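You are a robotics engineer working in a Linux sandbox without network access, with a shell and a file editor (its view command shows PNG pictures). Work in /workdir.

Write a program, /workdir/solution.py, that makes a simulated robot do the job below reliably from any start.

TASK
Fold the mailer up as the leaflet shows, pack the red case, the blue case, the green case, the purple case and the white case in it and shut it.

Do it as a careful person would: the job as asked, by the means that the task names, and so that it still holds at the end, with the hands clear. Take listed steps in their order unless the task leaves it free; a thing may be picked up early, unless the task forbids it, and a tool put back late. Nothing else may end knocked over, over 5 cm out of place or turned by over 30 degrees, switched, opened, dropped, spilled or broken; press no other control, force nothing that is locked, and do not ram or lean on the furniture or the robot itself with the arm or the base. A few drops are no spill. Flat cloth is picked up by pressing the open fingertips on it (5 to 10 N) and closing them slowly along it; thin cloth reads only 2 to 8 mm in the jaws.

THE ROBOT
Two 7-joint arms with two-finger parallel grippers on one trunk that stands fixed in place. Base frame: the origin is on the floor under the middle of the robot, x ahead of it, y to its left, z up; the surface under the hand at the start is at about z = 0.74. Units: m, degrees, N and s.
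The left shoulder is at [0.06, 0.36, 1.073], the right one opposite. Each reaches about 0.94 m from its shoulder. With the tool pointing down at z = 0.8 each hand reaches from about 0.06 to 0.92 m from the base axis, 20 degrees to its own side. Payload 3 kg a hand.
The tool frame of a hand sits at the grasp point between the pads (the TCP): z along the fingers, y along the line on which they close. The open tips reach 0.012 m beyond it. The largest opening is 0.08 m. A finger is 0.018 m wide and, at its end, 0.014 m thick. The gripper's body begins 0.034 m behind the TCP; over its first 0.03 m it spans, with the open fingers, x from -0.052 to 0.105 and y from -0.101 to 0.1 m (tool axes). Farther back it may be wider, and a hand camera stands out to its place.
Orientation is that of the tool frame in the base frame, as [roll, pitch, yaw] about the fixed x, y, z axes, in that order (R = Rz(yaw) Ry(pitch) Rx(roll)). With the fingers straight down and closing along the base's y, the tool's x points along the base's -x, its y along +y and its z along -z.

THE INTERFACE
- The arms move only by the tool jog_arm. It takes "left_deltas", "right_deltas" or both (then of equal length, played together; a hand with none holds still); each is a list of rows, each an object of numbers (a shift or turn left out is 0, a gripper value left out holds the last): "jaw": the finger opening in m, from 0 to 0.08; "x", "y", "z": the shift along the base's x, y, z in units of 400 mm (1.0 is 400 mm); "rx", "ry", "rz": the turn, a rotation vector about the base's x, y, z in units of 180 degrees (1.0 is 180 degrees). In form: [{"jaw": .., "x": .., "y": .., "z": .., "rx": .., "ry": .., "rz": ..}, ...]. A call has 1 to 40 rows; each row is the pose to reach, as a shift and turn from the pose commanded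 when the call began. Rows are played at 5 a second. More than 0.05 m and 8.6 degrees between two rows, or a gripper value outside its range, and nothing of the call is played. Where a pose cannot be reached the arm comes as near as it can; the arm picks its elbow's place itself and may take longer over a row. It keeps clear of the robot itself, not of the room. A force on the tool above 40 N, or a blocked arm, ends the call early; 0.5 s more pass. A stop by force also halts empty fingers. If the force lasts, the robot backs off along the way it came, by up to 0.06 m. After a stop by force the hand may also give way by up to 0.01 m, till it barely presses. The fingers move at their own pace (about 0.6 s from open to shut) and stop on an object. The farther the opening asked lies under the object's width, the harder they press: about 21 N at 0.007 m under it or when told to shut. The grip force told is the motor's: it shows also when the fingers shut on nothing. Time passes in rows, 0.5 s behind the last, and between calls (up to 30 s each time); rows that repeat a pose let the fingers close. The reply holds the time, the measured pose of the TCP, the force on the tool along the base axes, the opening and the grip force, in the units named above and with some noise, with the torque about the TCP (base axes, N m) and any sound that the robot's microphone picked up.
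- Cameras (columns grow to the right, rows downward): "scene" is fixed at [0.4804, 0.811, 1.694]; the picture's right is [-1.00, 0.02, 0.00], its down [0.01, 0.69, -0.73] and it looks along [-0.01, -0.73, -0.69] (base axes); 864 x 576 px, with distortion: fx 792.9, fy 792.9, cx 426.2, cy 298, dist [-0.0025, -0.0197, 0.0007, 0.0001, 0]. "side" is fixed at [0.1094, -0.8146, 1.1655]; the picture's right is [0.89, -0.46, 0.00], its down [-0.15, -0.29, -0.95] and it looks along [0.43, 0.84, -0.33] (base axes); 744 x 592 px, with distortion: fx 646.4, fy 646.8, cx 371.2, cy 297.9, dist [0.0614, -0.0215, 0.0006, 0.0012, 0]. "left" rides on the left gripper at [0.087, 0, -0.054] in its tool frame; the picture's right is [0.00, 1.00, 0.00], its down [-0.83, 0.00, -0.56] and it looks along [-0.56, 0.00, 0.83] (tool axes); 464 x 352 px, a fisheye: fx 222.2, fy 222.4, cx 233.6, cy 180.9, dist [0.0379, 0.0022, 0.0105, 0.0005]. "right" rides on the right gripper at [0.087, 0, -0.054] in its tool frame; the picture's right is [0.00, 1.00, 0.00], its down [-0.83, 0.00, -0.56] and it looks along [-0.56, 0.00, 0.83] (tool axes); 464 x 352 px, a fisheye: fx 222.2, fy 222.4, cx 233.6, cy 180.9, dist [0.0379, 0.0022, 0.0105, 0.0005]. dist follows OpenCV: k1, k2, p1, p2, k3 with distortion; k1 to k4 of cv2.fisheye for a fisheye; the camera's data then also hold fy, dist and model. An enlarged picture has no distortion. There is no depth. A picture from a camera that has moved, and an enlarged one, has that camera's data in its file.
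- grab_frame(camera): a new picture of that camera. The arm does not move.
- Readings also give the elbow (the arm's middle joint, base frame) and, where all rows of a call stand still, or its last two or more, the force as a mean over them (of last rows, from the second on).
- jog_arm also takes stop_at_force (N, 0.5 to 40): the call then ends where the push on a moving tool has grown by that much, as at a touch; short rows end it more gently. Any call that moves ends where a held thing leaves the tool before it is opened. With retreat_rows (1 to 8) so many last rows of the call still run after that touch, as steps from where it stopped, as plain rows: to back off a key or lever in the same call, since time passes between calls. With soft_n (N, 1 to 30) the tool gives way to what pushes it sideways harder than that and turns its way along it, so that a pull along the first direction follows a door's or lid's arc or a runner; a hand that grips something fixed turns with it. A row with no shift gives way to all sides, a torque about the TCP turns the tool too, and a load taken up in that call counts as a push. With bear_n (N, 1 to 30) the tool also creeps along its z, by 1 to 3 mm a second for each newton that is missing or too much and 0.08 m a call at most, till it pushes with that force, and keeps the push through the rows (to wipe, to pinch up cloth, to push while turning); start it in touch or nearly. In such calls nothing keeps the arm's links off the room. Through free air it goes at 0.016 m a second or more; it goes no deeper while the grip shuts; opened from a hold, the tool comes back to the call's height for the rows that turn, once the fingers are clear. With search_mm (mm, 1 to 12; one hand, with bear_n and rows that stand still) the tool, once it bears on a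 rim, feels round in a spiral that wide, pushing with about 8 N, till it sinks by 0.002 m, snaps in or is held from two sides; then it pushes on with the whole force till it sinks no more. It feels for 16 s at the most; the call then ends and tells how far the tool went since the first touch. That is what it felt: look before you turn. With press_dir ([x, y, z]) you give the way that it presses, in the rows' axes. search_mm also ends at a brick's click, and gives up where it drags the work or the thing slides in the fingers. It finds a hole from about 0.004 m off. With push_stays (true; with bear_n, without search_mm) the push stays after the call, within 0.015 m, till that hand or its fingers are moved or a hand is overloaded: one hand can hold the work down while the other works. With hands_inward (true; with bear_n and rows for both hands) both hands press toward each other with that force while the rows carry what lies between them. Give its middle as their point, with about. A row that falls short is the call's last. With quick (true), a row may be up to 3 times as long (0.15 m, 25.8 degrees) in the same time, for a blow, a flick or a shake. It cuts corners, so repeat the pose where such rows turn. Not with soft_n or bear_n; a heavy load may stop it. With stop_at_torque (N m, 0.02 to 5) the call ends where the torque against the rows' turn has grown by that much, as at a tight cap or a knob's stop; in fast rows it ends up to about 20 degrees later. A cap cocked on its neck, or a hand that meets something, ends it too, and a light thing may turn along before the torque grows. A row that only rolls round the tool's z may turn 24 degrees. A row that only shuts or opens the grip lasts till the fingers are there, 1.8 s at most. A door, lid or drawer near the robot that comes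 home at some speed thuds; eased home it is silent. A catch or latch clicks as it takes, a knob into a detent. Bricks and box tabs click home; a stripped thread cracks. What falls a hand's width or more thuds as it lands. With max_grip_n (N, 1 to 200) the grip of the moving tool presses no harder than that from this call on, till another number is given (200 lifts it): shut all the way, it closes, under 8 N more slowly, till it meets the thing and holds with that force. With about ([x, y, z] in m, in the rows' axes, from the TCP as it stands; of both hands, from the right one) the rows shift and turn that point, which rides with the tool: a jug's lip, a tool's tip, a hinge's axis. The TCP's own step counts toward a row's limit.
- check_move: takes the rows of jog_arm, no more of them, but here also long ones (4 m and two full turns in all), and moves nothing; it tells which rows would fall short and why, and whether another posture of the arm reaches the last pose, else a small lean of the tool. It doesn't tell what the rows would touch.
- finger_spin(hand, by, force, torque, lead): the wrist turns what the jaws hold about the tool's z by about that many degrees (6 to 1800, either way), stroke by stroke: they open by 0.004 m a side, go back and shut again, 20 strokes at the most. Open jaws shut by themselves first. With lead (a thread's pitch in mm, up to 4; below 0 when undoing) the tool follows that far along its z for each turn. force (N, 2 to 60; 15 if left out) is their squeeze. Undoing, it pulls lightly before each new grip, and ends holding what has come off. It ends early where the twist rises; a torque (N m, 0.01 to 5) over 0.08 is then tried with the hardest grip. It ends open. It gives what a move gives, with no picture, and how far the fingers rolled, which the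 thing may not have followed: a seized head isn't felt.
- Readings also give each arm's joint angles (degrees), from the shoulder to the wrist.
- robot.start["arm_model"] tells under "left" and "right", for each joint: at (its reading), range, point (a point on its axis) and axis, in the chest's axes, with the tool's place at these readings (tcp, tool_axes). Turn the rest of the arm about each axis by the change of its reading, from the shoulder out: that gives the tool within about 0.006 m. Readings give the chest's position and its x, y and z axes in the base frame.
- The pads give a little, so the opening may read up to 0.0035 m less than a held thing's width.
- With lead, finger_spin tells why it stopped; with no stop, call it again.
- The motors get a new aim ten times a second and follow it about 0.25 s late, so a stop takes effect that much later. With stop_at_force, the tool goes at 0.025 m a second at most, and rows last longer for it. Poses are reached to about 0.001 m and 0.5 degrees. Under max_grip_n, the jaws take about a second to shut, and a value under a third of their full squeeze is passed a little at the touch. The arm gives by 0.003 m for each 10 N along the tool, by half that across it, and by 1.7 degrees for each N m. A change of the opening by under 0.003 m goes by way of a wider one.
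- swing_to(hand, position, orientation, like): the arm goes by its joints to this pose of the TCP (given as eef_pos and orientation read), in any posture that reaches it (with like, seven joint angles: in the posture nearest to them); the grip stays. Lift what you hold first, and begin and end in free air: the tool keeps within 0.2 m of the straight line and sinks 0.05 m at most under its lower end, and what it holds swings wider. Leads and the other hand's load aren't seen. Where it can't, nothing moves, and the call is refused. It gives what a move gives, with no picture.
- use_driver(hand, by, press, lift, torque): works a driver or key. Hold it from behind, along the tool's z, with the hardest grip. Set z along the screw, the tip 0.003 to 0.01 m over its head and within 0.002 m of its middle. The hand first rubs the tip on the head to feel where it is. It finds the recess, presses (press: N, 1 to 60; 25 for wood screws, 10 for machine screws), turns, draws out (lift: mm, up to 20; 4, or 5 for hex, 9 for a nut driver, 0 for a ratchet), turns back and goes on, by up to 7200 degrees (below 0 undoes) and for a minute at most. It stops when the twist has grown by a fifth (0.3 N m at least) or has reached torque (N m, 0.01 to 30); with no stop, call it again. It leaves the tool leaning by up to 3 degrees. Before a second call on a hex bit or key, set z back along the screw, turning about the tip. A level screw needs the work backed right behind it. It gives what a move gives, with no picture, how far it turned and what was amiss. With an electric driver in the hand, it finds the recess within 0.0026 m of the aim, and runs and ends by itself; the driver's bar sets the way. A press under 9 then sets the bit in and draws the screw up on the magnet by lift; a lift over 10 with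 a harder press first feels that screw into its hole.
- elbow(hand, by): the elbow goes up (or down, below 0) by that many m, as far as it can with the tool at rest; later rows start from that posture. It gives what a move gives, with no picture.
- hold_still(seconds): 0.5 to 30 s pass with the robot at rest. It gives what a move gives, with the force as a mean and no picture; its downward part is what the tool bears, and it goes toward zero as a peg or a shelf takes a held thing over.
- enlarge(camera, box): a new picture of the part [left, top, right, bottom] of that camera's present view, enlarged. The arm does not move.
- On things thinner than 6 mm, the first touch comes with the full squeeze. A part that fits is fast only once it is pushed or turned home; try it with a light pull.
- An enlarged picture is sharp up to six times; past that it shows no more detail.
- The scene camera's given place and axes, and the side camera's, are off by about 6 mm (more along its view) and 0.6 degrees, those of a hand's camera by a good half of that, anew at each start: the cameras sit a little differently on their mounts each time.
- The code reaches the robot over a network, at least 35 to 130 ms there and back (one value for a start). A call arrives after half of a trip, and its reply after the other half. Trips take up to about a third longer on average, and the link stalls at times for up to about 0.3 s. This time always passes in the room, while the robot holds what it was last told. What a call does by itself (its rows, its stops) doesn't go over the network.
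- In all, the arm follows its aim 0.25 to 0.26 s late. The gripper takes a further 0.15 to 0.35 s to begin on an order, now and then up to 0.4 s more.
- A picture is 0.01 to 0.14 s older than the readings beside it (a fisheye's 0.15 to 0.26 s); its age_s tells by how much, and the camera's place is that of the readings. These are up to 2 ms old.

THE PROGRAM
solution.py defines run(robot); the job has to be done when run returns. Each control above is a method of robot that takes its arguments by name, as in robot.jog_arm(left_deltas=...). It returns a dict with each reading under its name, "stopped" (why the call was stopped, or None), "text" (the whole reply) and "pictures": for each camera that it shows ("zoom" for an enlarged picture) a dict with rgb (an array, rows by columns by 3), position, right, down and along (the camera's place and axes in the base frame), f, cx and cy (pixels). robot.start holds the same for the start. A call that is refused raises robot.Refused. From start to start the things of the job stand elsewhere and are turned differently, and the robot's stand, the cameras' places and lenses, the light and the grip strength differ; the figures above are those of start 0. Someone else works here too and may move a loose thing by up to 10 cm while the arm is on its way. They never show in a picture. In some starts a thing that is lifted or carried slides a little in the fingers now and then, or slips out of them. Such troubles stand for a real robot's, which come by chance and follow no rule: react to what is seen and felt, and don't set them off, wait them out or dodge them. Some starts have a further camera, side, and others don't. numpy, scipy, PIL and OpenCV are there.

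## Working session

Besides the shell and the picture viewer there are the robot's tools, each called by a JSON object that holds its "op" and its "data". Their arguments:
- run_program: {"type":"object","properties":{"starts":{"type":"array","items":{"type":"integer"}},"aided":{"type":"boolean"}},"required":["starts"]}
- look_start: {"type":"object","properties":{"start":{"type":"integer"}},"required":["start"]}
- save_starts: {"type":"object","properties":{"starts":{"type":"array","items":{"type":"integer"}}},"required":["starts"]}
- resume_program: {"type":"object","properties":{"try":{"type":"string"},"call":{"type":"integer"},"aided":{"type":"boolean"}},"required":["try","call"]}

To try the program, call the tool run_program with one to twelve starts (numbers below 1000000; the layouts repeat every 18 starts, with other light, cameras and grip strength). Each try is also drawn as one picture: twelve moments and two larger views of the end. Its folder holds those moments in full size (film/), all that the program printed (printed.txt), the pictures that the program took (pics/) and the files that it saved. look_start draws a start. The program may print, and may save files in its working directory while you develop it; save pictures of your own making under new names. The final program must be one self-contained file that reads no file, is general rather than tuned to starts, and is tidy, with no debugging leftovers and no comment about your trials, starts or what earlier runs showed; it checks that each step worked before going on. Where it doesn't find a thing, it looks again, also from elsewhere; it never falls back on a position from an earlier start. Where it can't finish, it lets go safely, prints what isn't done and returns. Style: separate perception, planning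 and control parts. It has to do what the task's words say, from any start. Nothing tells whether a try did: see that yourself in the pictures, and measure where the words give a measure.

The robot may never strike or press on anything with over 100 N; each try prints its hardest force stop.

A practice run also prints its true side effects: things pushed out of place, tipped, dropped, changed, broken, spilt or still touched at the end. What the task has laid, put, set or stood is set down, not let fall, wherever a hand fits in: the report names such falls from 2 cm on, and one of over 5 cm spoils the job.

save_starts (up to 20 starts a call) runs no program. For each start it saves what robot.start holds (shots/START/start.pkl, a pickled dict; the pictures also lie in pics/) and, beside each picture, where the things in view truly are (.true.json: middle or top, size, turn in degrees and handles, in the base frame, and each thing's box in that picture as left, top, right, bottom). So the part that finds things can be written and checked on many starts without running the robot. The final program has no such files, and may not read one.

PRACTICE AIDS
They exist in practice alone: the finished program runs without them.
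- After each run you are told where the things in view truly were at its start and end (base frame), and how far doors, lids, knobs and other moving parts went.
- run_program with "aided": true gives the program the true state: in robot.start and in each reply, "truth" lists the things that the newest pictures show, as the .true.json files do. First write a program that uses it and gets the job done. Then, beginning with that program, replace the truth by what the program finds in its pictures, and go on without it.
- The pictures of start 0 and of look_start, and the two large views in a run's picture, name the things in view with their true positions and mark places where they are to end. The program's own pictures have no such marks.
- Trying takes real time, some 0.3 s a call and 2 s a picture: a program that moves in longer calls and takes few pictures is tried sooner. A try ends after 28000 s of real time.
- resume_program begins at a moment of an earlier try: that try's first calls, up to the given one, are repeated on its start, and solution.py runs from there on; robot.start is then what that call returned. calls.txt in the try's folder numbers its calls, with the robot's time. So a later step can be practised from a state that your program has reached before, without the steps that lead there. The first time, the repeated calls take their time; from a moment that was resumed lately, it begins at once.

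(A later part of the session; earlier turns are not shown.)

{"op": "run_program", "data": {"starts": [106,107,108,109,110,111,112,113,114,115,116,117]}}

```text
start 106: the program ran to its end; ended at 828 s after 372 calls; force stops 0; side effects: none; picture: runs/099_start106/film.png
truly, at the start (base frame, m): mailer middle [0.587, 0.114, 0.741], turned -110.0 degrees; red case middle [0.63, 0.307, 0.753], turned -150.0 degrees; mailer inside top [0.588, 0.113, 0.743], turned -110.0 degrees; blue case middle [0.557, 0.307, 0.753], turned -52.0 degrees; green case middle [0.817, 0.286, 0.753], turned -79.0 degrees; purple case middle [0.726, -0.135, 0.753], turned 71.0 degrees; white case middle [0.83, -0.117, 0.753], turned 29.0 degrees; mailer left front ear middle [0.554, 0.247, 0.741], turned to 0.0 degrees (shut 90.0, open 0.0); mailer inner wall middle [0.475, 0.154, 0.741], turned to -0.0 degrees (shut 90.0, open 0.0); mailer wall top middle [0.495, 0.146, 0.741], turned to -0.0 degrees (shut 90.0, open 0.0); mailer front wall middle [0.516, 0.139, 0.741], turned to -0.0 degrees (shut 90.0, open 0.0); mailer left side middle [0.625, 0.222, 0.741], turned to 0.0 degrees (shut 90.0, open 0.0); wooden cloth tray middle [0.664, -0.27, 0.76], turned -90.0 degrees; mailer right back ear middle [0.618, -0.019, 0.741], turned to 0.0 degrees (shut 90.0, open 0.0); mailer right side middle [0.548, 0.005, 0.741], turned to 0.0 degrees (shut 90.0, open 0.0); mailer right lid wing middle [0.69, -0.035, 0.741], turned to 0.0 degrees (shut 90.0, open 0.0)
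truly, at the end (base frame, m): mailer middle [0.54, 0.109, 0.741], turned -91.0 degrees; red case middle [0.568, 0.156, 0.756], turned -180.0 degrees; mailer inside top [0.542, 0.109, 0.743], turned -91.0 degrees; blue case middle [0.521, 0.156, 0.756], turned -91.0 degrees; green case middle [0.566, 0.062, 0.756], turned -91.0 degrees; purple case middle [0.519, 0.064, 0.756], turned -1.0 degrees; white case middle [0.544, 0.111, 0.756], turned 89.0 degrees; mailer left lid wing middle [0.546, 0.2, 0.764], turned to 93.2 degrees (shut 90.0, open 0.0); mailer left side middle [0.541, 0.205, 0.76], turned to 90.9 degrees (shut 90.0, open 0.0); mailer left front ear middle [0.488, 0.183, 0.76], turned to 89.5 degrees (shut 90.0, open 0.0); mailer left back ear middle [0.594, 0.183, 0.759], turned to 89.2 degrees (shut 90.0, open 0.0); mailer wall top middle [0.487, 0.109, 0.779], turned to 80.5 degrees (shut 90.0, open 0.0); mailer lid middle [0.548, 0.109, 0.777], turned to 95.1 degrees (shut 90.0, open 0.0); wooden cloth tray middle [0.664, -0.27, 0.76], turned -90.0 degrees; mailer lid flap middle [0.495, 0.109, 0.762], turned to 83.9 degrees (shut 90.0, open 0.0); mailer inner wall middle [0.49, 0.109, 0.762], turned to 98.3 degrees (shut 90.0, open 0.0)
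truly, parts that move: mailer left front ear turns from 90 (shut) to 0 (open) degrees: 0 at the start, -63.9 to 151.2 on the way, 89.5 at the end; mailer inner wall turns from 90 (shut) to 0 (open) degrees: -0 at the start, -0 to 109.4 on the way, 98.3 at the end; mailer wall top turns from 90 (shut) to 0 (open) degrees: -0 at the start, -0 to 99 on the way, 80.5 at the end; mailer front wall turns from 90 (shut) to 0 (open) degrees: -0 at the start, -0 to 91.6 on the way, 89.3 at the end; mailer left side turns from 90 (shut) to 0 (open) degrees: 0 at the start, 0 to 155.8 on the way, 90.9 at the end; mailer right back ear turns from 90 (shut) to 0 (open) degrees: 0 at the start, -69.2 to 152.9 on the way, 89.2 at the end; mailer right side turns from 90 (shut) to 0 (open) degrees: 0 at the start, 0 to 157.4 on the way, 90.8 at the end; mailer right lid wing turns from 90 (shut) to 0 (open) degrees: 0 at the start, 0 to 157.6 on the way, 92.6 at the end
The mailer is folded, packed and shut.

start 107: the program ran to its end; ended at 824 s after 373 calls; force stops 0; side effects: none; picture: runs/099_start107/film.png
truly, at the start (base frame, m): mailer middle [0.554, 0.025, 0.741], turned -105.0 degrees; red case middle [0.465, 0.237, 0.753], turned 150.0 degrees; mailer inside top [0.556, 0.025, 0.743], turned -105.0 degrees; blue case middle [0.662, 0.213, 0.753], turned 30.0 degrees; green case middle [0.826, 0.091, 0.753], turned 2.0 degrees; purple case middle [0.523, -0.152, 0.753], turned -89.0 degrees; white case middle [0.697, -0.232, 0.753], turned -113.0 degrees; claw ring pattern middle [0.611, 0.437, 0.766], turned -99.0 degrees; wooden cloth tray middle [0.614, -0.37, 0.76], turned -90.0 degrees; casting flask middle [0.784, 0.43, 0.816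], turned 90.0 degrees; mailer right side middle [0.525, -0.086, 0.741], turned to 0.0 degrees (shut 90.0, open 0.0); mailer right back ear middle [0.597, -0.105, 0.741], turned to 0.0 degrees (shut 90.0, open 0.0); claw ring pattern middle [0.611, 0.479, 0.766], turned -87.0 degrees; mailer right front ear middle [0.451, -0.066, 0.741], turned to 0.0 degrees (shut 90.0, open 0.0); mailer right lid wing middle [0.67, -0.115, 0.741], turned to 0.0 degrees (shut 90.0, open 0.0); mailer left side middle [0.584, 0.136, 0.741], turned to 0.0 degrees (shut 90.0, open 0.0)
truly, at the end (base frame, m): mailer middle [0.501, 0.001, 0.741], turned -92.0 degrees; red case middle [0.484, 0.048, 0.756], turned 87.0 degrees; mailer inside top [0.502, 0.001, 0.743], turned -92.0 degrees; blue case middle [0.53, 0.046, 0.756], turned 88.0 degrees; green case middle [0.526, -0.046, 0.756], turned 87.0 degrees; purple case middle [0.482, -0.044, 0.756], turned -93.0 degrees; white case middle [0.506, 0.003, 0.756], turned -92.0 degrees; wooden cloth tray middle [0.614, -0.37, 0.76], turned -90.0 degrees; claw ring pattern middle [0.611, 0.437, 0.766], turned -99.0 degrees; claw ring pattern middle [0.611, 0.479, 0.766], turned -87.0 degrees; mailer left side middle [0.504, 0.097, 0.76], turned to 90.3 degrees (shut 90.0, open 0.0); mailer left lid wing middle [0.51, 0.092, 0.764], turned to 93.2 degrees (shut 90.0, open 0.0); mailer right side middle [0.497, -0.095, 0.76], turned to 90.6 degrees (shut 90.0, open 0.0); mailer right lid wing middle [0.503, -0.09, 0.764], turned to 92.8 degrees (shut 90.0, open 0.0); mailer left front ear middle [0.45, 0.077, 0.76], turned to 89.5 degrees (shut 90.0, open 0.0); mailer right back ear middle [0.551, -0.076, 0.76], turned to 89.2 degrees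 (shut 90.0, open 0.0)
truly, parts that move: mailer right side turns from 90 (shut) to 0 (open) degrees: 0 at the start, 0 to 157.6 on the way, 90.6 at the end; mailer right back ear turns from 90 (shut) to 0 (open) degrees: 0 at the start, -69.6 to 155.2 on the way, 89.2 at the end; mailer right front ear turns from 90 (shut) to 0 (open) degrees: 0 at the start, -69.6 to 148.8 on the way, 89.5 at the end; mailer right lid wing turns from 90 (shut) to 0 (open) degrees: 0 at the start, 0 to 157.8 on the way, 92.8 at the end; mailer left side turns from 90 (shut) to 0 (open) degrees: 0 at the start, 0 to 156.1 on the way, 90.3 at the end; mailer left front ear turns from 90 (shut) to 0 (open) degrees: 0 at the start, -65.1 to 146 on the way, 89.5 at the end; mailer left back ear turns from 90 (shut) to 0 (open) degrees: 0 at the start, -65.1 to 162.5 on the way, 89.2 at the end; mailer front wall turns from 90 (shut) to 0 (open) degrees: -0 at the start, -0 to 91.3 on the way, 89.3 at the end
Looking again: the finger slipped over the edge of the card
The mailer is folded, packed and shut.

start 108: the program ran to its end; ended at 1011 s after 447 calls; force stops 2, the hardest at 40 N; side effects: none; picture: runs/099_start108/film.png
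truly, at the start (base frame, m): mailer middle [0.489, -0.114, 0.741], turned -69.0 degrees; red case middle [0.492, 0.09, 0.753], turned -16.0 degrees; mailer inside top [0.49, -0.113, 0.743], turned -69.0 degrees; blue case middle [0.728, 0.063, 0.753], turned -87.0 degrees; green case middle [0.41, 0.102, 0.753], turned -126.0 degrees; purple case middle [0.701, -0.251, 0.753], turned 151.0 degrees; white case middle [0.586, -0.291, 0.753], turned -14.0 degrees; mailer right front ear middle [0.459, -0.248, 0.741], turned to 0.0 degrees (shut 90.0, open 0.0); mailer right side middle [0.53, -0.222, 0.741], turned to 0.0 degrees (shut 90.0, open 0.0); mailer right back ear middle [0.599, -0.194, 0.741], turned to 0.0 degrees (shut 90.0, open 0.0); mailer front wall middle [0.418, -0.141, 0.741], turned to -0.0 degrees (shut 90.0, open 0.0); mailer wall top middle [0.398, -0.149, 0.741], turned to -0.0 degrees (shut 90.0, open 0.0); mailer inner wall middle [0.378, -0.157, 0.741], turned to -0.0 degrees (shut 90.0, open 0.0); wooden cloth tray middle [0.564, -0.42, 0.76], turned -90.0 degrees; mailer back wall middle [0.559, -0.087, 0.741], turned to -0.0 degrees (shut 90.0, open 0.0); mailer left lid wing middle [0.589, 0.037, 0.741], turned to 0.0 degrees (shut 90.0, open 0.0)
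truly, at the end (base frame, m): mailer middle [0.447, -0.065, 0.741], turned -92.0 degrees; red case middle [0.473, -0.021, 0.756], turned -2.0 degrees; mailer inside top [0.448, -0.065, 0.743], turned -92.0 degrees; blue case middle [0.427, -0.018, 0.756], turned -92.0 degrees; green case middle [0.427, -0.111, 0.756], turned -92.0 degrees; purple case middle [0.47, -0.112, 0.756], turned 177.0 degrees; white case middle [0.451, -0.067, 0.756], turned -2.0 degrees; claw ring pattern middle [0.561, 0.387, 0.766], turned -99.0 degrees; claw ring pattern middle [0.561, 0.429, 0.766], turned -87.0 degrees; mailer right lid wing middle [0.449, -0.157, 0.764], turned to 93.4 degrees (shut 90.0, open 0.0); mailer right side middle [0.443, -0.161, 0.76], turned to 91.1 degrees (shut 90.0, open 0.0); wooden cloth tray middle [0.564, -0.42, 0.76], turned -90.0 degrees; mailer right back ear middle [0.497, -0.142, 0.759], turned to 89.2 degrees (shut 90.0, open 0.0); claw ring pattern middle [0.561, 0.471, 0.766], turned -95.0 degrees; casting flask middle [0.734, 0.38, 0.816], turned 90.0 degrees; drilled block middle [0.584, 0.45, 0.747], turned -90.0 degrees
truly, parts that move: mailer right front ear turns from 90 (shut) to 0 (open) degrees: 0 at the start, -67.8 to 150.3 on the way, 89.5 at the end; mailer right side turns from 90 (shut) to 0 (open) degrees: 0 at the start, 0 to 157 on the way, 91.1 at the end; mailer right back ear turns from 90 (shut) to 0 (open) degrees: 0 at the start, -67.7 to 155.2 on the way, 89.2 at the end; mailer front wall turns from 90 (shut) to 0 (open) degrees: -0 at the start, -0 to 91.6 on the way, 89.3 at the end; mailer wall top turns from 90 (shut) to 0 (open) degrees: -0 at the start, -0 to 99.2 on the way, 79.9 at the end; mailer inner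 wall turns from 90 (shut) to 0 (open) degrees: -0 at the start, -0 to 110.4 on the way, 98.8 at the end; mailer back wall turns from 90 (shut) to 0 (open) degrees: -0 at the start, -5.3 to 90.8 on the way, 86.1 at the end; mailer left lid wing turns from 90 (shut) to 0 (open) degrees: 0 at the start, -0.1 to 157.1 on the way, 92.5 at the end
Looking again: the finger slipped over the edge of the card
Looking again: stopped in row 2 (right hand): the force on the tool passed its limit at 40 N (the readings are from after the stop); the commanded pose is now the measured one
Looking again: the inner wall would not go down
Looking again: the finger slipped over the edge of the card
The mailer is folded, packed and shut.

start 109: the program ran to its end; ended at 903 s after 404 calls; force stops 0; side effects: none; picture: runs/099_start109/film.png
truly, at the start (base frame, m): mailer middle [0.562, 0.04, 0.741], turned -105.0 degrees; red case middle [0.412, 0.189, 0.753], turned -14.0 degrees; mailer inside top [0.564, 0.04, 0.743], turned -105.0 degrees; blue case middle [0.744, 0.205, 0.753], turned -24.0 degrees; green case middle [0.631, 0.214, 0.753], turned -130.0 degrees; purple case middle [0.65, -0.19, 0.753], turned 41.0 degrees; white case middle [0.568, -0.203, 0.753], turned -154.0 degrees; casting flask middle [0.734, 0.43, 0.816], turned 90.0 degrees; claw ring pattern middle [0.561, 0.437, 0.766], turned -99.0 degrees; claw ring pattern middle [0.561, 0.479, 0.766], turned -87.0 degrees; claw ring pattern middle [0.561, 0.521, 0.766], turned -95.0 degrees; drilled block middle [0.584, 0.5, 0.747], turned -90.0 degrees; crest ring pattern middle [0.607, 0.563, 0.766], turned -83.0 degrees; mailer left side middle [0.591, 0.151, 0.741], turned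 to 0.0 degrees (shut 90.0, open 0.0); mailer left front ear middle [0.518, 0.17, 0.741], turned to 0.0 degrees (shut 90.0, open 0.0); claw ring pattern middle [0.561, 0.563, 0.766], turned -83.0 degrees
truly, at the end (base frame, m): mailer middle [0.457, 0.004, 0.741], turned -89.0 degrees; red case middle [0.439, 0.05, 0.756], turned 1.0 degrees; mailer inside top [0.459, 0.004, 0.743], turned -89.0 degrees; blue case middle [0.484, 0.05, 0.756], turned 1.0 degrees; green case middle [0.484, -0.043, 0.756], turned -179.0 degrees; purple case middle [0.437, -0.042, 0.756], turned -90.0 degrees; white case middle [0.46, 0.005, 0.756], turned -89.0 degrees; wooden cloth tray middle [0.564, -0.37, 0.76], turned -90.0 degrees; claw ring pattern middle [0.561, 0.437, 0.766], turned -99.0 degrees; claw ring pattern middle [0.561, 0.479, 0.766], turned -87.0 degrees; mailer left lid wing middle [0.462, 0.095, 0.764], turned to 93.5 degrees (shut 90.0, open 0.0); mailer left side middle [0.456, 0.1, 0.76], turned to 91.8 degrees (shut 90.0, open 0.0); casting flask middle [0.734, 0.43, 0.816], turned 90.0 degrees; mailer right lid wing middle [0.464, -0.087, 0.764], turned to 93.0 degrees (shut 90.0, open 0.0); mailer right side middle [0.459, -0.092, 0.76], turned to 91.8 degrees (shut 90.0, open 0.0); claw ring pattern middle [0.561, 0.521, 0.766], turned -95.0 degrees
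truly, parts that move: mailer left side turns from 90 (shut) to 0 (open) degrees: 0 at the start, 0 to 155.8 on the way, 91.8 at the end; mailer left front ear turns from 90 (shut) to 0 (open) degrees: 0 at the start, -64 to 151.1 on the way, 89.5 at the end; mailer right back ear turns from 90 (shut) to 0 (open) degrees: 0 at the start, -68.9 to 166.9 on the way, 89.3 at the end; mailer left back ear turns from 90 (shut) to 0 (open) degrees: 0 at the start, -63.9 to 165.3 on the way, 89.3 at the end; mailer right side turns from 90 (shut) to 0 (open) degrees: 0 at the start, 0 to 157.3 on the way, 91.8 at the end; mailer right lid wing turns from 90 (shut) to 0 (open) degrees: 0 at the start, 0 to 157.1 on the way, 93 at the end; mailer front wall turns from 90 (shut) to 0 (open) degrees: -0 at the start, -0 to 91.7 on the way, 89.3 at the end; mailer wall top turns from 90 (shut) to 0 (open) degrees: -0 at the start, -0.1 to 99.5 on the way, 79.4 at the end
Looking again: the finger slipped over the edge of the card
The mailer is folded, packed and shut.

start 110: the program ran to its end; ended at 804 s after 380 calls; force stops 0; side effects: none; picture: runs/099_start110/film.png
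truly, at the start (base frame, m): mailer middle [0.475, 0.051, 0.741], turned -59.0 degrees; red case middle [0.431, 0.257, 0.753], turned 66.0 degrees; mailer inside top [0.477, 0.052, 0.743], turned -59.0 degrees; blue case middle [0.532, 0.301, 0.753], turned 43.0 degrees; green case middle [0.66, 0.266, 0.753], turned 142.0 degrees; purple case middle [0.492, -0.165, 0.753], turned 76.0 degrees; white case middle [0.705, -0.128, 0.753], turned -162.0 degrees; mailer right side middle [0.535, -0.048, 0.741], turned to 0.0 degrees (shut 90.0, open 0.0); mailer right front ear middle [0.469, -0.087, 0.741], turned to 0.0 degrees (shut 90.0, open 0.0); mailer right back ear middle [0.598, -0.009, 0.741], turned to 0.0 degrees (shut 90.0, open 0.0); claw ring pattern middle [0.561, 0.487, 0.766], turned -99.0 degrees; mailer left lid wing middle [0.548, 0.217, 0.741], turned to 0.0 degrees (shut 90.0, open 0.0); wooden cloth tray middle [0.564, -0.32, 0.76], turned -90.0 degrees; mailer right lid wing middle [0.656, 0.036, 0.741], turned to 0.0 degrees (shut 90.0, open 0.0); mailer front wall middle [0.411, 0.012, 0.741], turned to -0.0 degrees (shut 90.0, open 0.0); mailer left back ear middle [0.48, 0.188, 0.741], turned to 0.0 degrees (shut 90.0, open 0.0)
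truly, at the end (base frame, m): mailer middle [0.451, 0.047, 0.741], turned -88.0 degrees; red case middle [0.431, 0.257, 0.753], turned 66.0 degrees; mailer inside top [0.453, 0.047, 0.743], turned -88.0 degrees; blue case middle [0.532, 0.301, 0.753], turned 43.0 degrees; green case middle [0.66, 0.266, 0.753], turned 142.0 degrees; purple case middle [0.492, -0.165, 0.753], turned 76.0 degrees; white case middle [0.705, -0.128, 0.753], turned -162.0 degrees; mailer left side middle [0.449, 0.144, 0.76], turned to 90.0 degrees (shut 90.0, open 0.0); mailer left front ear middle [0.395, 0.119, 0.76], turned to 86.8 degrees (shut 90.0, open 0.0); mailer right side middle [0.454, -0.049, 0.76], turned to 90.0 degrees (shut 90.0, open 0.0); mailer right front ear middle [0.399, -0.028, 0.76], turned to 86.7 degrees (shut 90.0, open 0.0); mailer inner wall middle [0.389, 0.045, 0.788], turned to 32.0 degrees (shut 90.0, open 0.0); mailer left back ear middle [0.502, 0.124, 0.76], turned to 91.5 degrees (shut 90.0, open 0.0); mailer right back ear middle [0.506, -0.026, 0.76], turned to 91.6 degrees (shut 90.0, open 0.0); mailer wall top middle [0.374, 0.045, 0.774], turned to 57.5 degrees (shut 90.0, open 0.0); mailer front wall middle [0.384, 0.045, 0.756], turned to 52.7 degrees (shut 90.0, open 0.0)
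truly, parts that move: mailer right side turns from 90 (shut) to 0 (open) degrees: 0 at the start, 0 to 157.1 on the way, 90 at the end; mailer right front ear turns from 90 (shut) to 0 (open) degrees: 0 at the start, -68.2 to 146.2 on the way, 86.7 at the end; mailer right back ear turns from 90 (shut) to 0 (open) degrees: 0 at the start, -68.1 to 159.6 on the way, 91.6 at the end; mailer left lid wing turns from 90 (shut) to 0 (open) degrees: 0 at the start, 0 to 0.3 on the way, 0.3 at the end; mailer right lid wing turns from 90 (shut) to 0 (open) degrees: 0 at the start, 0 to 0 on the way, -0 at the end; mailer front wall turns from 90 (shut) to 0 (open) degrees: -0 at the start, -0 to 91.2 on the way, 52.7 at the end; mailer left back ear turns from 90 (shut) to 0 (open) degrees: 0 at the start, -70.3 to 159.4 on the way, 91.5 at the end; mailer lid turns from 90 (shut) to 0 (open) degrees: -0 at the start, -0.1 to -0 on the way, -0.1 at the end
Looking again: the inner wall did not come up against the front wall
Looking again: the inner wall would not go down
Looking again: the inner wall would not go down
Looking again: the inner wall would not go down
Looking again: the inner wall would not go down
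Stopped, since it did not work in 5 tries. Not done: folding and latching the front wall; folding the wings; folding the flap and the back wall; packing the cases; shutting the lid; taking the hands clear.

start 111: the program ran to its end; ended at 832 s after 360 calls; force stops 0; side effects: none; picture: runs/099_start111/film.png
truly, at the start (base frame, m): mailer middle [0.48, 0.032, 0.741], turned 105.0 degrees; red case middle [0.535, 0.22, 0.753], turned 174.0 degrees; mailer inside top [0.478, 0.031, 0.743], turned 105.0 degrees; blue case middle [0.721, 0.057, 0.753], turned -71.0 degrees; green case middle [0.665, 0.14, 0.753], turned 166.0 degrees; purple case middle [0.594, -0.278, 0.753], turned 117.0 degrees; white case middle [0.696, -0.177, 0.753], turned -125.0 degrees; mailer left front ear middle [0.582, -0.06, 0.741], turned to -0.0 degrees (shut 90.0, open 0.0); mailer leaflet middle [0.879, -0.063, 0.873], turned -88.0 degrees; mailer left side middle [0.509, -0.08, 0.741], turned to 0.0 degrees (shut 90.0, open 0.0); mailer right front ear middle [0.524, 0.162, 0.741], turned to 0.0 degrees (shut 90.0, open 0.0); casting flask middle [0.734, 0.38, 0.816], turned 90.0 degrees; wooden cloth tray middle [0.564, -0.42, 0.76], turned -90.0 degrees; mailer inner wall middle [0.595, 0.062, 0.741], turned to 0.0 degrees (shut 90.0, open 0.0); mailer wall top middle [0.574, 0.056, 0.741], turned to -0.0 degrees (shut 90.0, open 0.0); claw ring pattern middle [0.561, 0.387, 0.766], turned -99.0 degrees
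truly, at the end (base frame, m): mailer middle [0.429, -0.041, 0.741], turned -92.0 degrees; red case middle [0.458, 0.004, 0.756], turned 88.0 degrees; mailer inside top [0.43, -0.041, 0.743], turned -92.0 degrees; blue case middle [0.451, -0.088, 0.756], turned -92.0 degrees; green case middle [0.411, 0.007, 0.756], turned -92.0 degrees; purple case middle [0.408, -0.085, 0.756], turned 177.0 degrees; white case middle [0.432, -0.042, 0.756], turned 178.0 degrees; claw ring pattern middle [0.561, 0.387, 0.766], turned -99.0 degrees; claw ring pattern middle [0.561, 0.429, 0.766], turned -87.0 degrees; wooden cloth tray middle [0.564, -0.42, 0.76], turned -90.0 degrees; claw ring pattern middle [0.561, 0.471, 0.766], turned -95.0 degrees; mailer right lid wing middle [0.431, -0.132, 0.764], turned to 92.8 degrees (shut 90.0, open 0.0); mailer right side middle [0.426, -0.137, 0.76], turned to 90.7 degrees (shut 90.0, open 0.0); casting flask middle [0.734, 0.38, 0.816], turned 90.0 degrees; mailer right back ear middle [0.48, -0.117, 0.76], turned to 89.2 degrees (shut 90.0, open 0.0); drilled block middle [0.584, 0.45, 0.747], turned -90.0 degrees
truly, parts that move: mailer left front ear turns from 90 (shut) to 0 (open) degrees: -0 at the start, -68 to 148.4 on the way, 89.5 at the end; mailer left side turns from 90 (shut) to 0 (open) degrees: 0 at the start, 0 to 157.1 on the way, 90.4 at the end; mailer right front ear turns from 90 (shut) to 0 (open) degrees: 0 at the start, -70.3 to 149.9 on the way, 89.5 at the end; mailer inner wall turns from 90 (shut) to 0 (open) degrees: 0 at the start, 0 to 109.1 on the way, 98.1 at the end; mailer wall top turns from 90 (shut) to 0 (open) degrees: -0 at the start, -0.1 to 98.8 on the way, 80.6 at the end; mailer front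 wall turns from 90 (shut) to 0 (open) degrees: -0 at the start, -0 to 91.5 on the way, 89.2 at the end; mailer right side turns from 90 (shut) to 0 (open) degrees: 0 at the start, 0 to 157.8 on the way, 90.7 at the end; mailer left back ear turns from 90 (shut) to 0 (open) degrees: 0 at the start, -68 to 153.1 on the way, 89.2 at the end
The mailer is folded, packed and shut.

start 112: the program ran to its end; ended at 853 s after 380 calls; force stops 0; side effects: none; picture: runs/099_start112/film.png
truly, at the start (base frame, m): mailer middle [0.547, 0.011, 0.741], turned -76.0 degrees; red case middle [0.559, 0.287, 0.753], turned -109.0 degrees; mailer inside top [0.549, 0.012, 0.743], turned -76.0 degrees; blue case middle [0.748, 0.236, 0.753], turned 63.0 degrees; green case middle [0.633, 0.238, 0.753], turned -141.0 degrees; purple case middle [0.435, -0.18, 0.753], turned -25.0 degrees; white case middle [0.752, -0.123, 0.753], turned 8.0 degrees; mailer right front ear middle [0.501, -0.118, 0.741], turned to 0.0 degrees (shut 90.0, open 0.0); mailer right side middle [0.575, -0.101, 0.741], turned to 0.0 degrees (shut 90.0, open 0.0); wooden cloth tray middle [0.564, -0.32, 0.76], turned -90.0 degrees; mailer right back ear middle [0.647, -0.083, 0.741], turned to 0.0 degrees (shut 90.0, open 0.0); mailer front wall middle [0.474, -0.007, 0.741], turned to -0.0 degrees (shut 90.0, open 0.0); mailer wall top middle [0.453, -0.012, 0.741], turned to -0.0 degrees (shut 90.0, open 0.0); mailer inner wall middle [0.432, -0.017, 0.741], turned to -0.0 degrees (shut 90.0, open 0.0); casting flask middle [0.734, 0.48, 0.816], turned 90.0 degrees; mailer left back ear middle [0.593, 0.14, 0.741], turned to 0.0 degrees (shut 90.0, open 0.0)
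truly, at the end (base frame, m): mailer middle [0.444, 0.035, 0.741], turned -88.0 degrees; red case middle [0.468, 0.081, 0.756], turned 3.0 degrees; mailer inside top [0.446, 0.035, 0.743], turned -88.0 degrees; blue case middle [0.422, 0.078, 0.756], turned 92.0 degrees; green case middle [0.472, -0.012, 0.756], turned -88.0 degrees; purple case middle [0.427, -0.015, 0.756], turned 3.0 degrees; white case middle [0.449, 0.034, 0.756], turned 92.0 degrees; wooden cloth tray middle [0.564, -0.32, 0.76], turned -90.0 degrees; mailer left lid wing middle [0.447, 0.126, 0.763], turned to 91.9 degrees (shut 90.0, open 0.0); claw ring pattern middle [0.561, 0.487, 0.766], turned -99.0 degrees; mailer left side middle [0.441, 0.131, 0.76], turned to 91.8 degrees (shut 90.0, open 0.0); mailer left back ear middle [0.495, 0.111, 0.759], turned to 89.3 degrees (shut 90.0, open 0.0); claw ring pattern middle [0.561, 0.529, 0.766], turned -87.0 degrees; mailer left front ear middle [0.389, 0.106, 0.759], turned to 89.5 degrees (shut 90.0, open 0.0); casting flask middle [0.734, 0.48, 0.816], turned 90.0 degrees; mailer right side middle [0.448, -0.062, 0.76], turned to 90.6 degrees (shut 90.0, open 0.0)
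truly, parts that move: mailer right front ear turns from 90 (shut) to 0 (open) degrees: 0 at the start, -64.5 to 152.1 on the way, 89.5 at the end; mailer right side turns from 90 (shut) to 0 (open) degrees: 0 at the start, 0 to 155.9 on the way, 90.6 at the end; mailer right back ear turns from 90 (shut) to 0 (open) degrees: 0 at the start, -64.4 to 150 on the way, 89.2 at the end; mailer front wall turns from 90 (shut) to 0 (open) degrees: -0 at the start, -0 to 91.7 on the way, 89.3 at the end; mailer wall top turns from 90 (shut) to 0 (open) degrees: -0 at the start, -0 to 99 on the way, 79.9 at the end; mailer inner wall turns from 90 (shut) to 0 (open) degrees: -0 at the start, -0 to 108.3 on the way, 98.9 at the end; mailer left back ear turns from 90 (shut) to 0 (open) degrees: 0 at the start, -67.5 to 151.6 on the way, 89.3 at the end; mailer left side turns from 90 (shut) to 0 (open) degrees: 0 at the start, 0 to 156.9 on the way, 91.8 at the end
Looking again: the finger slipped over the edge of the card
Looking again: stopped in row 8 (right hand): the held thing left the tool; the commanded pose is now the measured one
The mailer is folded, packed and shut.

start 113: the program ran to its end; ended at 889 s after 403 calls; force stops 0; side effects: none; picture: runs/099_start113/film.png
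truly, at the start (base frame, m): mailer middle [0.552, 0.009, 0.741], turned -86.0 degrees; red case middle [0.735, 0.208, 0.753], turned 70.0 degrees; mailer inside top [0.554, 0.009, 0.743], turned -86.0 degrees; blue case middle [0.522, 0.196, 0.753], turned -29.0 degrees; green case middle [0.445, 0.223, 0.753], turned -22.0 degrees; purple case middle [0.451, -0.19, 0.753], turned 71.0 degrees; white case middle [0.516, -0.168, 0.753], turned -169.0 degrees; wooden cloth tray middle [0.564, -0.32, 0.76], turned -90.0 degrees; mailer left side middle [0.545, 0.124, 0.741], turned to 0.0 degrees (shut 90.0, open 0.0); mailer left back ear middle [0.619, 0.128, 0.741], turned to 0.0 degrees (shut 90.0, open 0.0); mailer left front ear middle [0.469, 0.119, 0.741], turned to 0.0 degrees (shut 90.0, open 0.0); mailer left lid wing middle [0.693, 0.124, 0.741], turned to 0.0 degrees (shut 90.0, open 0.0); claw ring pattern middle [0.561, 0.487, 0.766], turned -99.0 degrees; casting flask middle [0.734, 0.48, 0.816], turned 90.0 degrees; mailer right back ear middle [0.634, -0.101, 0.741], turned to 0.0 degrees (shut 90.0, open 0.0); mailer right side middle [0.559, -0.106, 0.741], turned to 0.0 degrees (shut 90.0, open 0.0)
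truly, at the end (base frame, m): mailer middle [0.442, 0.044, 0.741], turned -93.0 degrees; red case middle [0.471, 0.089, 0.756], turned 87.0 degrees; mailer inside top [0.443, 0.044, 0.743], turned -93.0 degrees; blue case middle [0.425, 0.092, 0.756], turned 87.0 degrees; green case middle [0.421, -0.001, 0.756], turned -3.0 degrees; purple case middle [0.467, -0.004, 0.756], turned -4.0 degrees; white case middle [0.447, 0.045, 0.756], turned -93.0 degrees; wooden cloth tray middle [0.564, -0.32, 0.76], turned -90.0 degrees; mailer left lid wing middle [0.452, 0.135, 0.763], turned to 94.0 degrees (shut 90.0, open 0.0); mailer left side middle [0.447, 0.141, 0.76], turned to 90.6 degrees (shut 90.0, open 0.0); claw ring pattern middle [0.561, 0.487, 0.766], turned -99.0 degrees; mailer left back ear middle [0.499, 0.116, 0.76], turned to 89.2 degrees (shut 90.0, open 0.0); mailer left front ear middle [0.392, 0.121, 0.76], turned to 89.5 degrees (shut 90.0, open 0.0); claw ring pattern middle [0.561, 0.529, 0.766], turned -87.0 degrees; mailer lid middle [0.449, 0.044, 0.777], turned to 95.6 degrees (shut 90.0, open 0.0); casting flask middle [0.734, 0.48, 0.816], turned 90.0 degrees
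truly, parts that move: mailer left side turns from 90 (shut) to 0 (open) degrees: 0 at the start, 0 to 156.5 on the way, 90.6 at the end; mailer left back ear turns from 90 (shut) to 0 (open) degrees: 0 at the start, -66.2 to 157.8 on the way, 89.2 at the end; mailer left front ear turns from 90 (shut) to 0 (open) degrees: 0 at the start, -66.2 to 149.2 on the way, 89.5 at the end; mailer left lid wing turns from 90 (shut) to 0 (open) degrees: 0 at the start, 0 to 159.8 on the way, 94 at the end; mailer right back ear turns from 90 (shut) to 0 (open) degrees: 0 at the start, -62.8 to 150 on the way, 89.3 at the end; mailer right side turns from 90 (shut) to 0 (open) degrees: 0 at the start, 0 to 155.4 on the way, 91.7 at the end; mailer right front ear turns from 90 (shut) to 0 (open) degrees: 0 at the start, -62.9 to 152.7 on the way, 89.5 at the end; mailer right lid wing turns from 90 (shut) to 0 (open) degrees: 0 at the start, 0 to 160.7 on the way, 94.6 at the end
The mailer is folded, packed and shut.

start 114: the program ran to its end; ended at 903 s after 418 calls; force stops 0; side effects: none; picture: runs/099_start114/film.png
truly, at the start (base frame, m): mailer middle [0.595, 0.083, 0.741], turned -106.0 degrees; red case middle [0.639, 0.265, 0.753], turned 19.0 degrees; mailer inside top [0.596, 0.083, 0.743], turned -106.0 degrees; blue case middle [0.748, 0.213, 0.753], turned -162.0 degrees; green case middle [0.84, 0.17, 0.753], turned -9.0 degrees; purple case middle [0.527, -0.153, 0.753], turned -171.0 degrees; white case middle [0.72, -0.224, 0.753], turned 9.0 degrees; mailer left front ear middle [0.553, 0.215, 0.741], turned to 0.0 degrees (shut 90.0, open 0.0); mailer right back ear middle [0.635, -0.047, 0.741], turned to 0.0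 degrees (shut 90.0, open 0.0); mailer right side middle [0.564, -0.027, 0.741], turned to 0.0 degrees (shut 90.0, open 0.0); wooden cloth tray middle [0.664, -0.37, 0.76], turned -90.0 degrees; mailer left side middle [0.626, 0.194, 0.741], turned to 0.0 degrees (shut 90.0, open 0.0); mailer right lid wing middle [0.708, -0.058, 0.741], turned to 0.0 degrees (shut 90.0, open 0.0); mailer right front ear middle [0.49, -0.007, 0.741], turned to 0.0 degrees (shut 90.0, open 0.0); mailer inner wall middle [0.48, 0.115, 0.741], turned to -0.0 degrees (shut 90.0, open 0.0); mailer wall top middle [0.501, 0.11, 0.741], turned to -0.0 degrees (shut 90.0, open 0.0)
truly, at the end (base frame, m): mailer middle [0.561, 0.02, 0.741], turned -87.0 degrees; red case middle [0.592, -0.025, 0.756], turned -178.0 degrees; mailer inside top [0.563, 0.02, 0.743], turned -87.0 degrees; blue case middle [0.587, 0.068, 0.756], turned -88.0 degrees; green case middle [0.542, 0.065, 0.756], turned 3.0 degrees; purple case middle [0.548, -0.026, 0.756], turned -178.0 degrees; white case middle [0.568, 0.021, 0.756], turned 3.0 degrees; wooden cloth tray middle [0.664, -0.37, 0.76], turned -90.0 degrees; mailer left side middle [0.557, 0.116, 0.76], turned to 90.5 degrees (shut 90.0, open 0.0); mailer left lid wing middle [0.563, 0.111, 0.763], turned to 94.5 degrees (shut 90.0, open 0.0); claw ring pattern middle [0.661, 0.437, 0.766], turned -99.0 degrees; mailer left front ear middle [0.505, 0.091, 0.76], turned to 89.5 degrees (shut 90.0, open 0.0); claw ring pattern middle [0.661, 0.479, 0.766], turned -87.0 degrees; mailer right side middle [0.566, -0.076, 0.76], turned to 91.9 degrees (shut 90.0, open 0.0); mailer left back ear middle [0.611, 0.097, 0.76], turned to 89.8 degrees (shut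 90.0, open 0.0); mailer right lid wing middle [0.571, -0.071, 0.763], turned to 93.1 degrees (shut 90.0, open 0.0)
truly, parts that move: mailer left front ear turns from 90 (shut) to 0 (open) degrees: 0 at the start, -61.3 to 144.6 on the way, 89.5 at the end; mailer right back ear turns from 90 (shut) to 0 (open) degrees: 0 at the start, -67.5 to 168.4 on the way, 91.1 at the end; mailer right side turns from 90 (shut) to 0 (open) degrees: 0 at the start, 0 to 156.9 on the way, 91.9 at the end; mailer left side turns from 90 (shut) to 0 (open) degrees: 0 at the start, 0 to 155 on the way, 90.5 at the end; mailer right lid wing turns from 90 (shut) to 0 (open) degrees: 0 at the start, 0 to 156.4 on the way, 93.1 at the end; mailer right front ear turns from 90 (shut) to 0 (open) degrees: 0 at the start, -67.5 to 152 on the way, 89.5 at the end; mailer inner wall turns from 90 (shut) to 0 (open) degrees: -0 at the start, -0.6 to 108.3 on the way, 98.5 at the end; mailer wall top turns from 90 (shut) to 0 (open) degrees: -0 at the start, -0.4 to 99.1 on the way, 80.2 at the end
Looking again: the finger slipped over the edge of the card
The mailer is folded, packed and shut.

start 115: the program ran to its end; ended at 868 s after 393 calls; force stops 0; side effects: none; picture: runs/099_start115/film.png
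truly, at the start (base frame, m): mailer middle [0.642, 0.082, 0.741], turned -83.0 degrees; red case middle [0.598, 0.284, 0.753], turned -169.0 degrees; mailer inside top [0.643, 0.083, 0.743], turned -83.0 degrees; blue case middle [0.788, 0.307, 0.753], turned 107.0 degrees; green case middle [0.861, 0.273, 0.753], turned 75.0 degrees; purple case middle [0.737, -0.12, 0.753], turned -52.0 degrees; white case middle [0.659, -0.12, 0.753], turned -176.0 degrees; mailer right side middle [0.655, -0.032, 0.741], turned to 0.0 degrees (shut 90.0, open 0.0); mailer right back ear middle [0.729, -0.023, 0.741], turned to 0.0 degrees (shut 90.0, open 0.0); mailer right front ear middle [0.58, -0.041, 0.741], turned to 0.0 degrees (shut 90.0, open 0.0); wooden cloth tray middle [0.714, -0.27, 0.76], turned -90.0 degrees; mailer right lid wing middle [0.801, -0.005, 0.741], turned to 0.0 degrees (shut 90.0, open 0.0); mailer back wall middle [0.716, 0.091, 0.741], turned to -0.0 degrees (shut 90.0, open 0.0); mailer front wall middle [0.567, 0.074, 0.741], turned to -0.0 degrees (shut 90.0, open 0.0); mailer wall top middle [0.545, 0.071, 0.741], turned to -0.0 degrees (shut 90.0, open 0.0); mailer lid middle [0.786, 0.1, 0.741], turned to -0.0 degrees (shut 90.0, open 0.0)
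truly, at the end (base frame, m): mailer middle [0.597, 0.082, 0.741], turned -87.0 degrees; red case middle [0.62, 0.13, 0.756], turned -177.0 degrees; mailer inside top [0.599, 0.083, 0.743], turned -87.0 degrees; blue case middle [0.574, 0.127, 0.756], turned -177.0 degrees; green case middle [0.625, 0.036, 0.756], turned -178.0 degrees; purple case middle [0.58, 0.035, 0.756], turned -88.0 degrees; white case middle [0.602, 0.081, 0.756], turned -86.0 degrees; mailer left side middle [0.592, 0.178, 0.76], turned to 91.8 degrees (shut 90.0, open 0.0); mailer left lid wing middle [0.598, 0.173, 0.764], turned to 95.0 degrees (shut 90.0, open 0.0); mailer left front ear middle [0.54, 0.153, 0.759], turned to 89.5 degrees (shut 90.0, open 0.0); mailer wall top middle [0.543, 0.08, 0.779], turned to 81.2 degrees (shut 90.0, open 0.0); mailer left back ear middle [0.647, 0.16, 0.759], turned to 90.0 degrees (shut 90.0, open 0.0); mailer lid middle [0.604, 0.083, 0.777], turned to 95.0 degrees (shut 90.0, open 0.0); mailer lid flap middle [0.552, 0.08, 0.762], turned to 84.1 degrees (shut 90.0, open 0.0); mailer inner wall middle [0.547, 0.08, 0.761], turned to 97.5 degrees (shut 90.0, open 0.0); mailer front wall middle [0.54, 0.08, 0.76], turned to 89.2 degrees (shut 90.0, open 0.0)
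truly, parts that move: mailer right side turns from 90 (shut) to 0 (open) degrees: 0 at the start, 0 to 154.7 on the way, 91.6 at the end; mailer right back ear turns from 90 (shut) to 0 (open) degrees: 0 at the start, -60.5 to 167.9 on the way, 90.1 at the end; mailer right front ear turns from 90 (shut) to 0 (open) degrees: 0 at the start, -60.6 to 153 on the way, 89.5 at the end; mailer right lid wing turns from 90 (shut) to 0 (open) degrees: 0 at the start, 0 to 159.4 on the way, 94.6 at the end; mailer back wall turns from 90 (shut) to 0 (open) degrees: -0 at the start, -0.1 to 91.2 on the way, 86.1 at the end; mailer front wall turns from 90 (shut) to 0 (open) degrees: -0 at the start, -0.1 to 91.7 on the way, 89.2 at the end; mailer wall top turns from 90 (shut) to 0 (open) degrees: -0 at the start, -0.5 to 99.4 on the way, 81.2 at the end; mailer lid turns from 90 (shut) to 0 (open) degrees: -0 at the start, -0.9 to 95 on the way, 95 at the end
The mailer is folded, packed and shut.

start 116: the program ran to its end; ended at 851 s after 369 calls; force stops 0; side effects: none; picture: runs/099_start116/film.png
truly, at the start (base frame, m): mailer middle [0.56, 0.004, 0.741], turned -93.0 degrees; red case middle [0.526, 0.244, 0.753], turned 49.0 degrees; mailer inside top [0.562, 0.004, 0.743], turned -93.0 degrees; blue case middle [0.679, 0.157, 0.753], turned -18.0 degrees; green case middle [0.73, 0.243, 0.753], turned 24.0 degrees; purple case middle [0.584, -0.188, 0.753], turned 12.0 degrees; white case middle [0.769, -0.176, 0.753], turned -119.0 degrees; mailer right side middle [0.553, -0.111, 0.741], turned to 0.0 degrees (shut 90.0, open 0.0); wooden cloth tray middle [0.614, -0.32, 0.76], turned -90.0 degrees; mailer right front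 ear middle [0.478, -0.107, 0.741], turned to 0.0 degrees (shut 90.0, open 0.0); mailer right back ear middle [0.628, -0.115, 0.741], turned to 0.0 degrees (shut 90.0, open 0.0); claw ring pattern middle [0.611, 0.487, 0.766], turned -99.0 degrees; mailer right lid wing middle [0.701, -0.11, 0.741], turned to 0.0 degrees (shut 90.0, open 0.0); mailer left front ear middle [0.49, 0.123, 0.741], turned to 0.0 degrees (shut 90.0, open 0.0); mailer left side middle [0.566, 0.119, 0.741], turned to 0.0 degrees (shut 90.0, open 0.0); claw ring pattern middle [0.611, 0.529, 0.766], turned -87.0 degrees
truly, at the end (base frame, m): mailer middle [0.493, 0.031, 0.741], turned -88.0 degrees; red case middle [0.517, 0.078, 0.756], turned 2.0 degrees; mailer inside top [0.495, 0.031, 0.743], turned -88.0 degrees; blue case middle [0.475, -0.016, 0.756], turned -178.0 degrees; green case middle [0.471, 0.076, 0.756], turned 2.0 degrees; purple case middle [0.52, -0.014, 0.756], turned -89.0 degrees; white case middle [0.497, 0.03, 0.756], turned 1.0 degrees; wooden cloth tray middle [0.614, -0.32, 0.76], turned -90.0 degrees; mailer left lid wing middle [0.496, 0.122, 0.764], turned to 93.9 degrees (shut 90.0, open 0.0); mailer left side middle [0.49, 0.127, 0.76], turned to 91.8 degrees (shut 90.0, open 0.0); mailer left back ear middle [0.544, 0.107, 0.759], turned to 89.3 degrees (shut 90.0, open 0.0); claw ring pattern middle [0.611, 0.487, 0.766], turned -99.0 degrees; mailer left front ear middle [0.438, 0.102, 0.759], turned to 89.5 degrees (shut 90.0, open 0.0); mailer right side middle [0.496, -0.065, 0.76], turned to 90.7 degrees (shut 90.0, open 0.0); mailer right lid wing middle [0.501, -0.06, 0.764], turned to 94.3 degrees (shut 90.0, open 0.0); claw ring pattern middle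 [0.611, 0.529, 0.766], turned -87.0 degrees
truly, parts that move: mailer right side turns from 90 (shut) to 0 (open) degrees: 0 at the start, -0.1 to 157.3 on the way, 90.7 at the end; mailer right front ear turns from 90 (shut) to 0 (open) degrees: 0 at the start, -68.7 to 146.6 on the way, 89.5 at the end; mailer right back ear turns from 90 (shut) to 0 (open) degrees: 0 at the start, -68.6 to 158.6 on the way, 89.2 at the end; mailer right lid wing turns from 90 (shut) to 0 (open) degrees: 0 at the start, 0 to 159.9 on the way, 94.3 at the end; mailer left front ear turns from 90 (shut) to 0 (open) degrees: 0 at the start, -68.1 to 151.6 on the way, 89.5 at the end; mailer left side turns from 90 (shut) to 0 (open) degrees: 0 at the start, 0 to 157.1 on the way, 91.8 at the end; mailer left back ear turns from 90 (shut) to 0 (open) degrees: 0 at the start, -68 to 153.1 on the way, 89.3 at the end; mailer left lid wing turns from 90 (shut) to 0 (open) degrees: 0 at the start, 0 to 159.1 on the way, 93.9 at the end
The mailer is folded, packed and shut.

start 117: the program ran to its end; ended at 844 s after 388 calls; force stops 0; side effects: none; picture: runs/099_start117/film.png
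truly, at the start (base frame, m): mailer middle [0.542, -0.014, 0.741], turned -102.0 degrees; red case middle [0.638, 0.187, 0.753], turned -157.0 degrees; mailer inside top [0.544, -0.014, 0.743], turned -102.0 degrees; blue case middle [0.459, 0.209, 0.753], turned 12.0 degrees; green case middle [0.747, 0.147, 0.753], turned -172.0 degrees; purple case middle [0.477, -0.196, 0.753], turned 113.0 degrees; white case middle [0.716, -0.213, 0.753], turned -132.0 degrees; mailer right side middle [0.519, -0.126, 0.741], turned to 0.0 degrees (shut 90.0, open 0.0); mailer right front ear middle [0.445, -0.111, 0.741], turned to 0.0 degrees (shut 90.0, open 0.0); mailer right back ear middle [0.592, -0.141, 0.741], turned to 0.0 degrees (shut 90.0, open 0.0); mailer left front ear middle [0.491, 0.114, 0.741], turned to 0.0 degrees (shut 90.0, open 0.0); claw ring pattern middle [0.611, 0.437, 0.766], turned -99.0 degrees; mailer left side middle [0.566, 0.099, 0.741], turned to 0.0 degrees (shut 90.0, open 0.0); mailer front wall middle [0.469, 0.002, 0.741], turned to -0.0 degrees (shut 90.0, open 0.0); mailer wall top middle [0.447, 0.006, 0.741], turned to -0.0 degrees (shut 90.0, open 0.0); claw ring pattern middle [0.611, 0.479, 0.766], turned -87.0 degrees
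truly, at the end (base frame, m): mailer middle [0.5, -0.019, 0.741], turned -88.0 degrees; red case middle [0.526, 0.029, 0.756], turned -88.0 degrees; mailer inside top [0.502, -0.019, 0.743], turned -88.0 degrees; blue case middle [0.48, 0.026, 0.756], turned 92.0 degrees; green case middle [0.529, -0.065, 0.756], turned -179.0 degrees; purple case middle [0.485, -0.065, 0.756], turned -178.0 degrees; white case middle [0.506, -0.018, 0.756], turned -87.0 degrees; wooden cloth tray middle [0.614, -0.37, 0.76], turned -90.0 degrees; claw ring pattern middle [0.611, 0.437, 0.766], turned -99.0 degrees; mailer right lid wing middle [0.508, -0.11, 0.765], turned to 94.0 degrees (shut 90.0, open 0.0); mailer right side middle [0.503, -0.115, 0.76], turned to 91.8 degrees (shut 90.0, open 0.0); claw ring pattern middle [0.611, 0.479, 0.766], turned -87.0 degrees; mailer right front ear middle [0.449, -0.094, 0.759], turned to 89.5 degrees (shut 90.0, open 0.0); mailer right back ear middle [0.556, -0.092, 0.759], turned to 89.3 degrees (shut 90.0, open 0.0); mailer left lid wing middle [0.503, 0.072, 0.765], turned to 94.2 degrees (shut 90.0, open 0.0); mailer left side middle [0.497, 0.077, 0.76], turned to 90.5 degrees (shut 90.0, open 0.0)
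truly, parts that move: mailer right side turns from 90 (shut) to 0 (open) degrees: 0 at the start, -0.1 to 156.8 on the way, 91.8 at the end; mailer right front ear turns from 90 (shut) to 0 (open) degrees: 0 at the start, -67.2 to 152.3 on the way, 89.5 at the end; mailer right back ear turns from 90 (shut) to 0 (open) degrees: 0 at the start, -67.1 to 169.2 on the way, 89.3 at the end; mailer left front ear turns from 90 (shut) to 0 (open) degrees: 0 at the start, -63.2 to 147.3 on the way, 89.5 at the end; mailer left side turns from 90 (shut) to 0 (open) degrees: 0 at the start, 0 to 155.5 on the way, 90.5 at the end; mailer front wall turns from 90 (shut) to 0 (open) degrees: -0 at the start, -0 to 91.6 on the way, 89.2 at the end; mailer wall top turns from 90 (shut) to 0 (open) degrees: -0 at the start, -0.2 to 99 on the way, 81.1 at the end; mailer right lid wing turns from 90 (shut) to 0 (open) degrees: 0 at the start, 0 to 158.9 on the way, 94 at the end
The mailer is folded, packed and shut.
```

```bash
cd /workdir; ls runs/099_start110; sed -n 1,5p runs/099_start110/calls.txt | cut -c1-300; ls runs/099_start110/pics | tail -30 | tr '\n' ' '; for r in runs/09[0-8]*; do n=$(grep -cE 'PRINT.*inner wall' $r/log.txt 2>/dev/null); [ "$n" != 0 ] && echo $r $n; done
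```

```text
calls.txt
film
film.png
pics
printed.txt
solution.py
1 2.2 s jog_arm
2 2.3 s grab_frame
3 2.4 s grab_frame
4 5.1 s jog_arm
5 5.2 s grab_frame
084_right.json 084_right.png 114_left.json 114_left.png 115_right.json 115_right.png 146_left.json 146_left.png 147_right.json 147_right.png 191_left.json 191_left.png 192_right.json 192_right.png 249_left.json 249_left.png 250_right.json 250_right.png 306_left.json 306_left.png 307_right.json 307_right.png 366_left.json 366_left.png 367_right.json 367_right.png 426_left.json 426_left.png 427_right.json 427_right.png runs/093_start64 3
runs/095_start66
runs/097_start70 1
runs/098_start68 1
runs/098_start70 1
```

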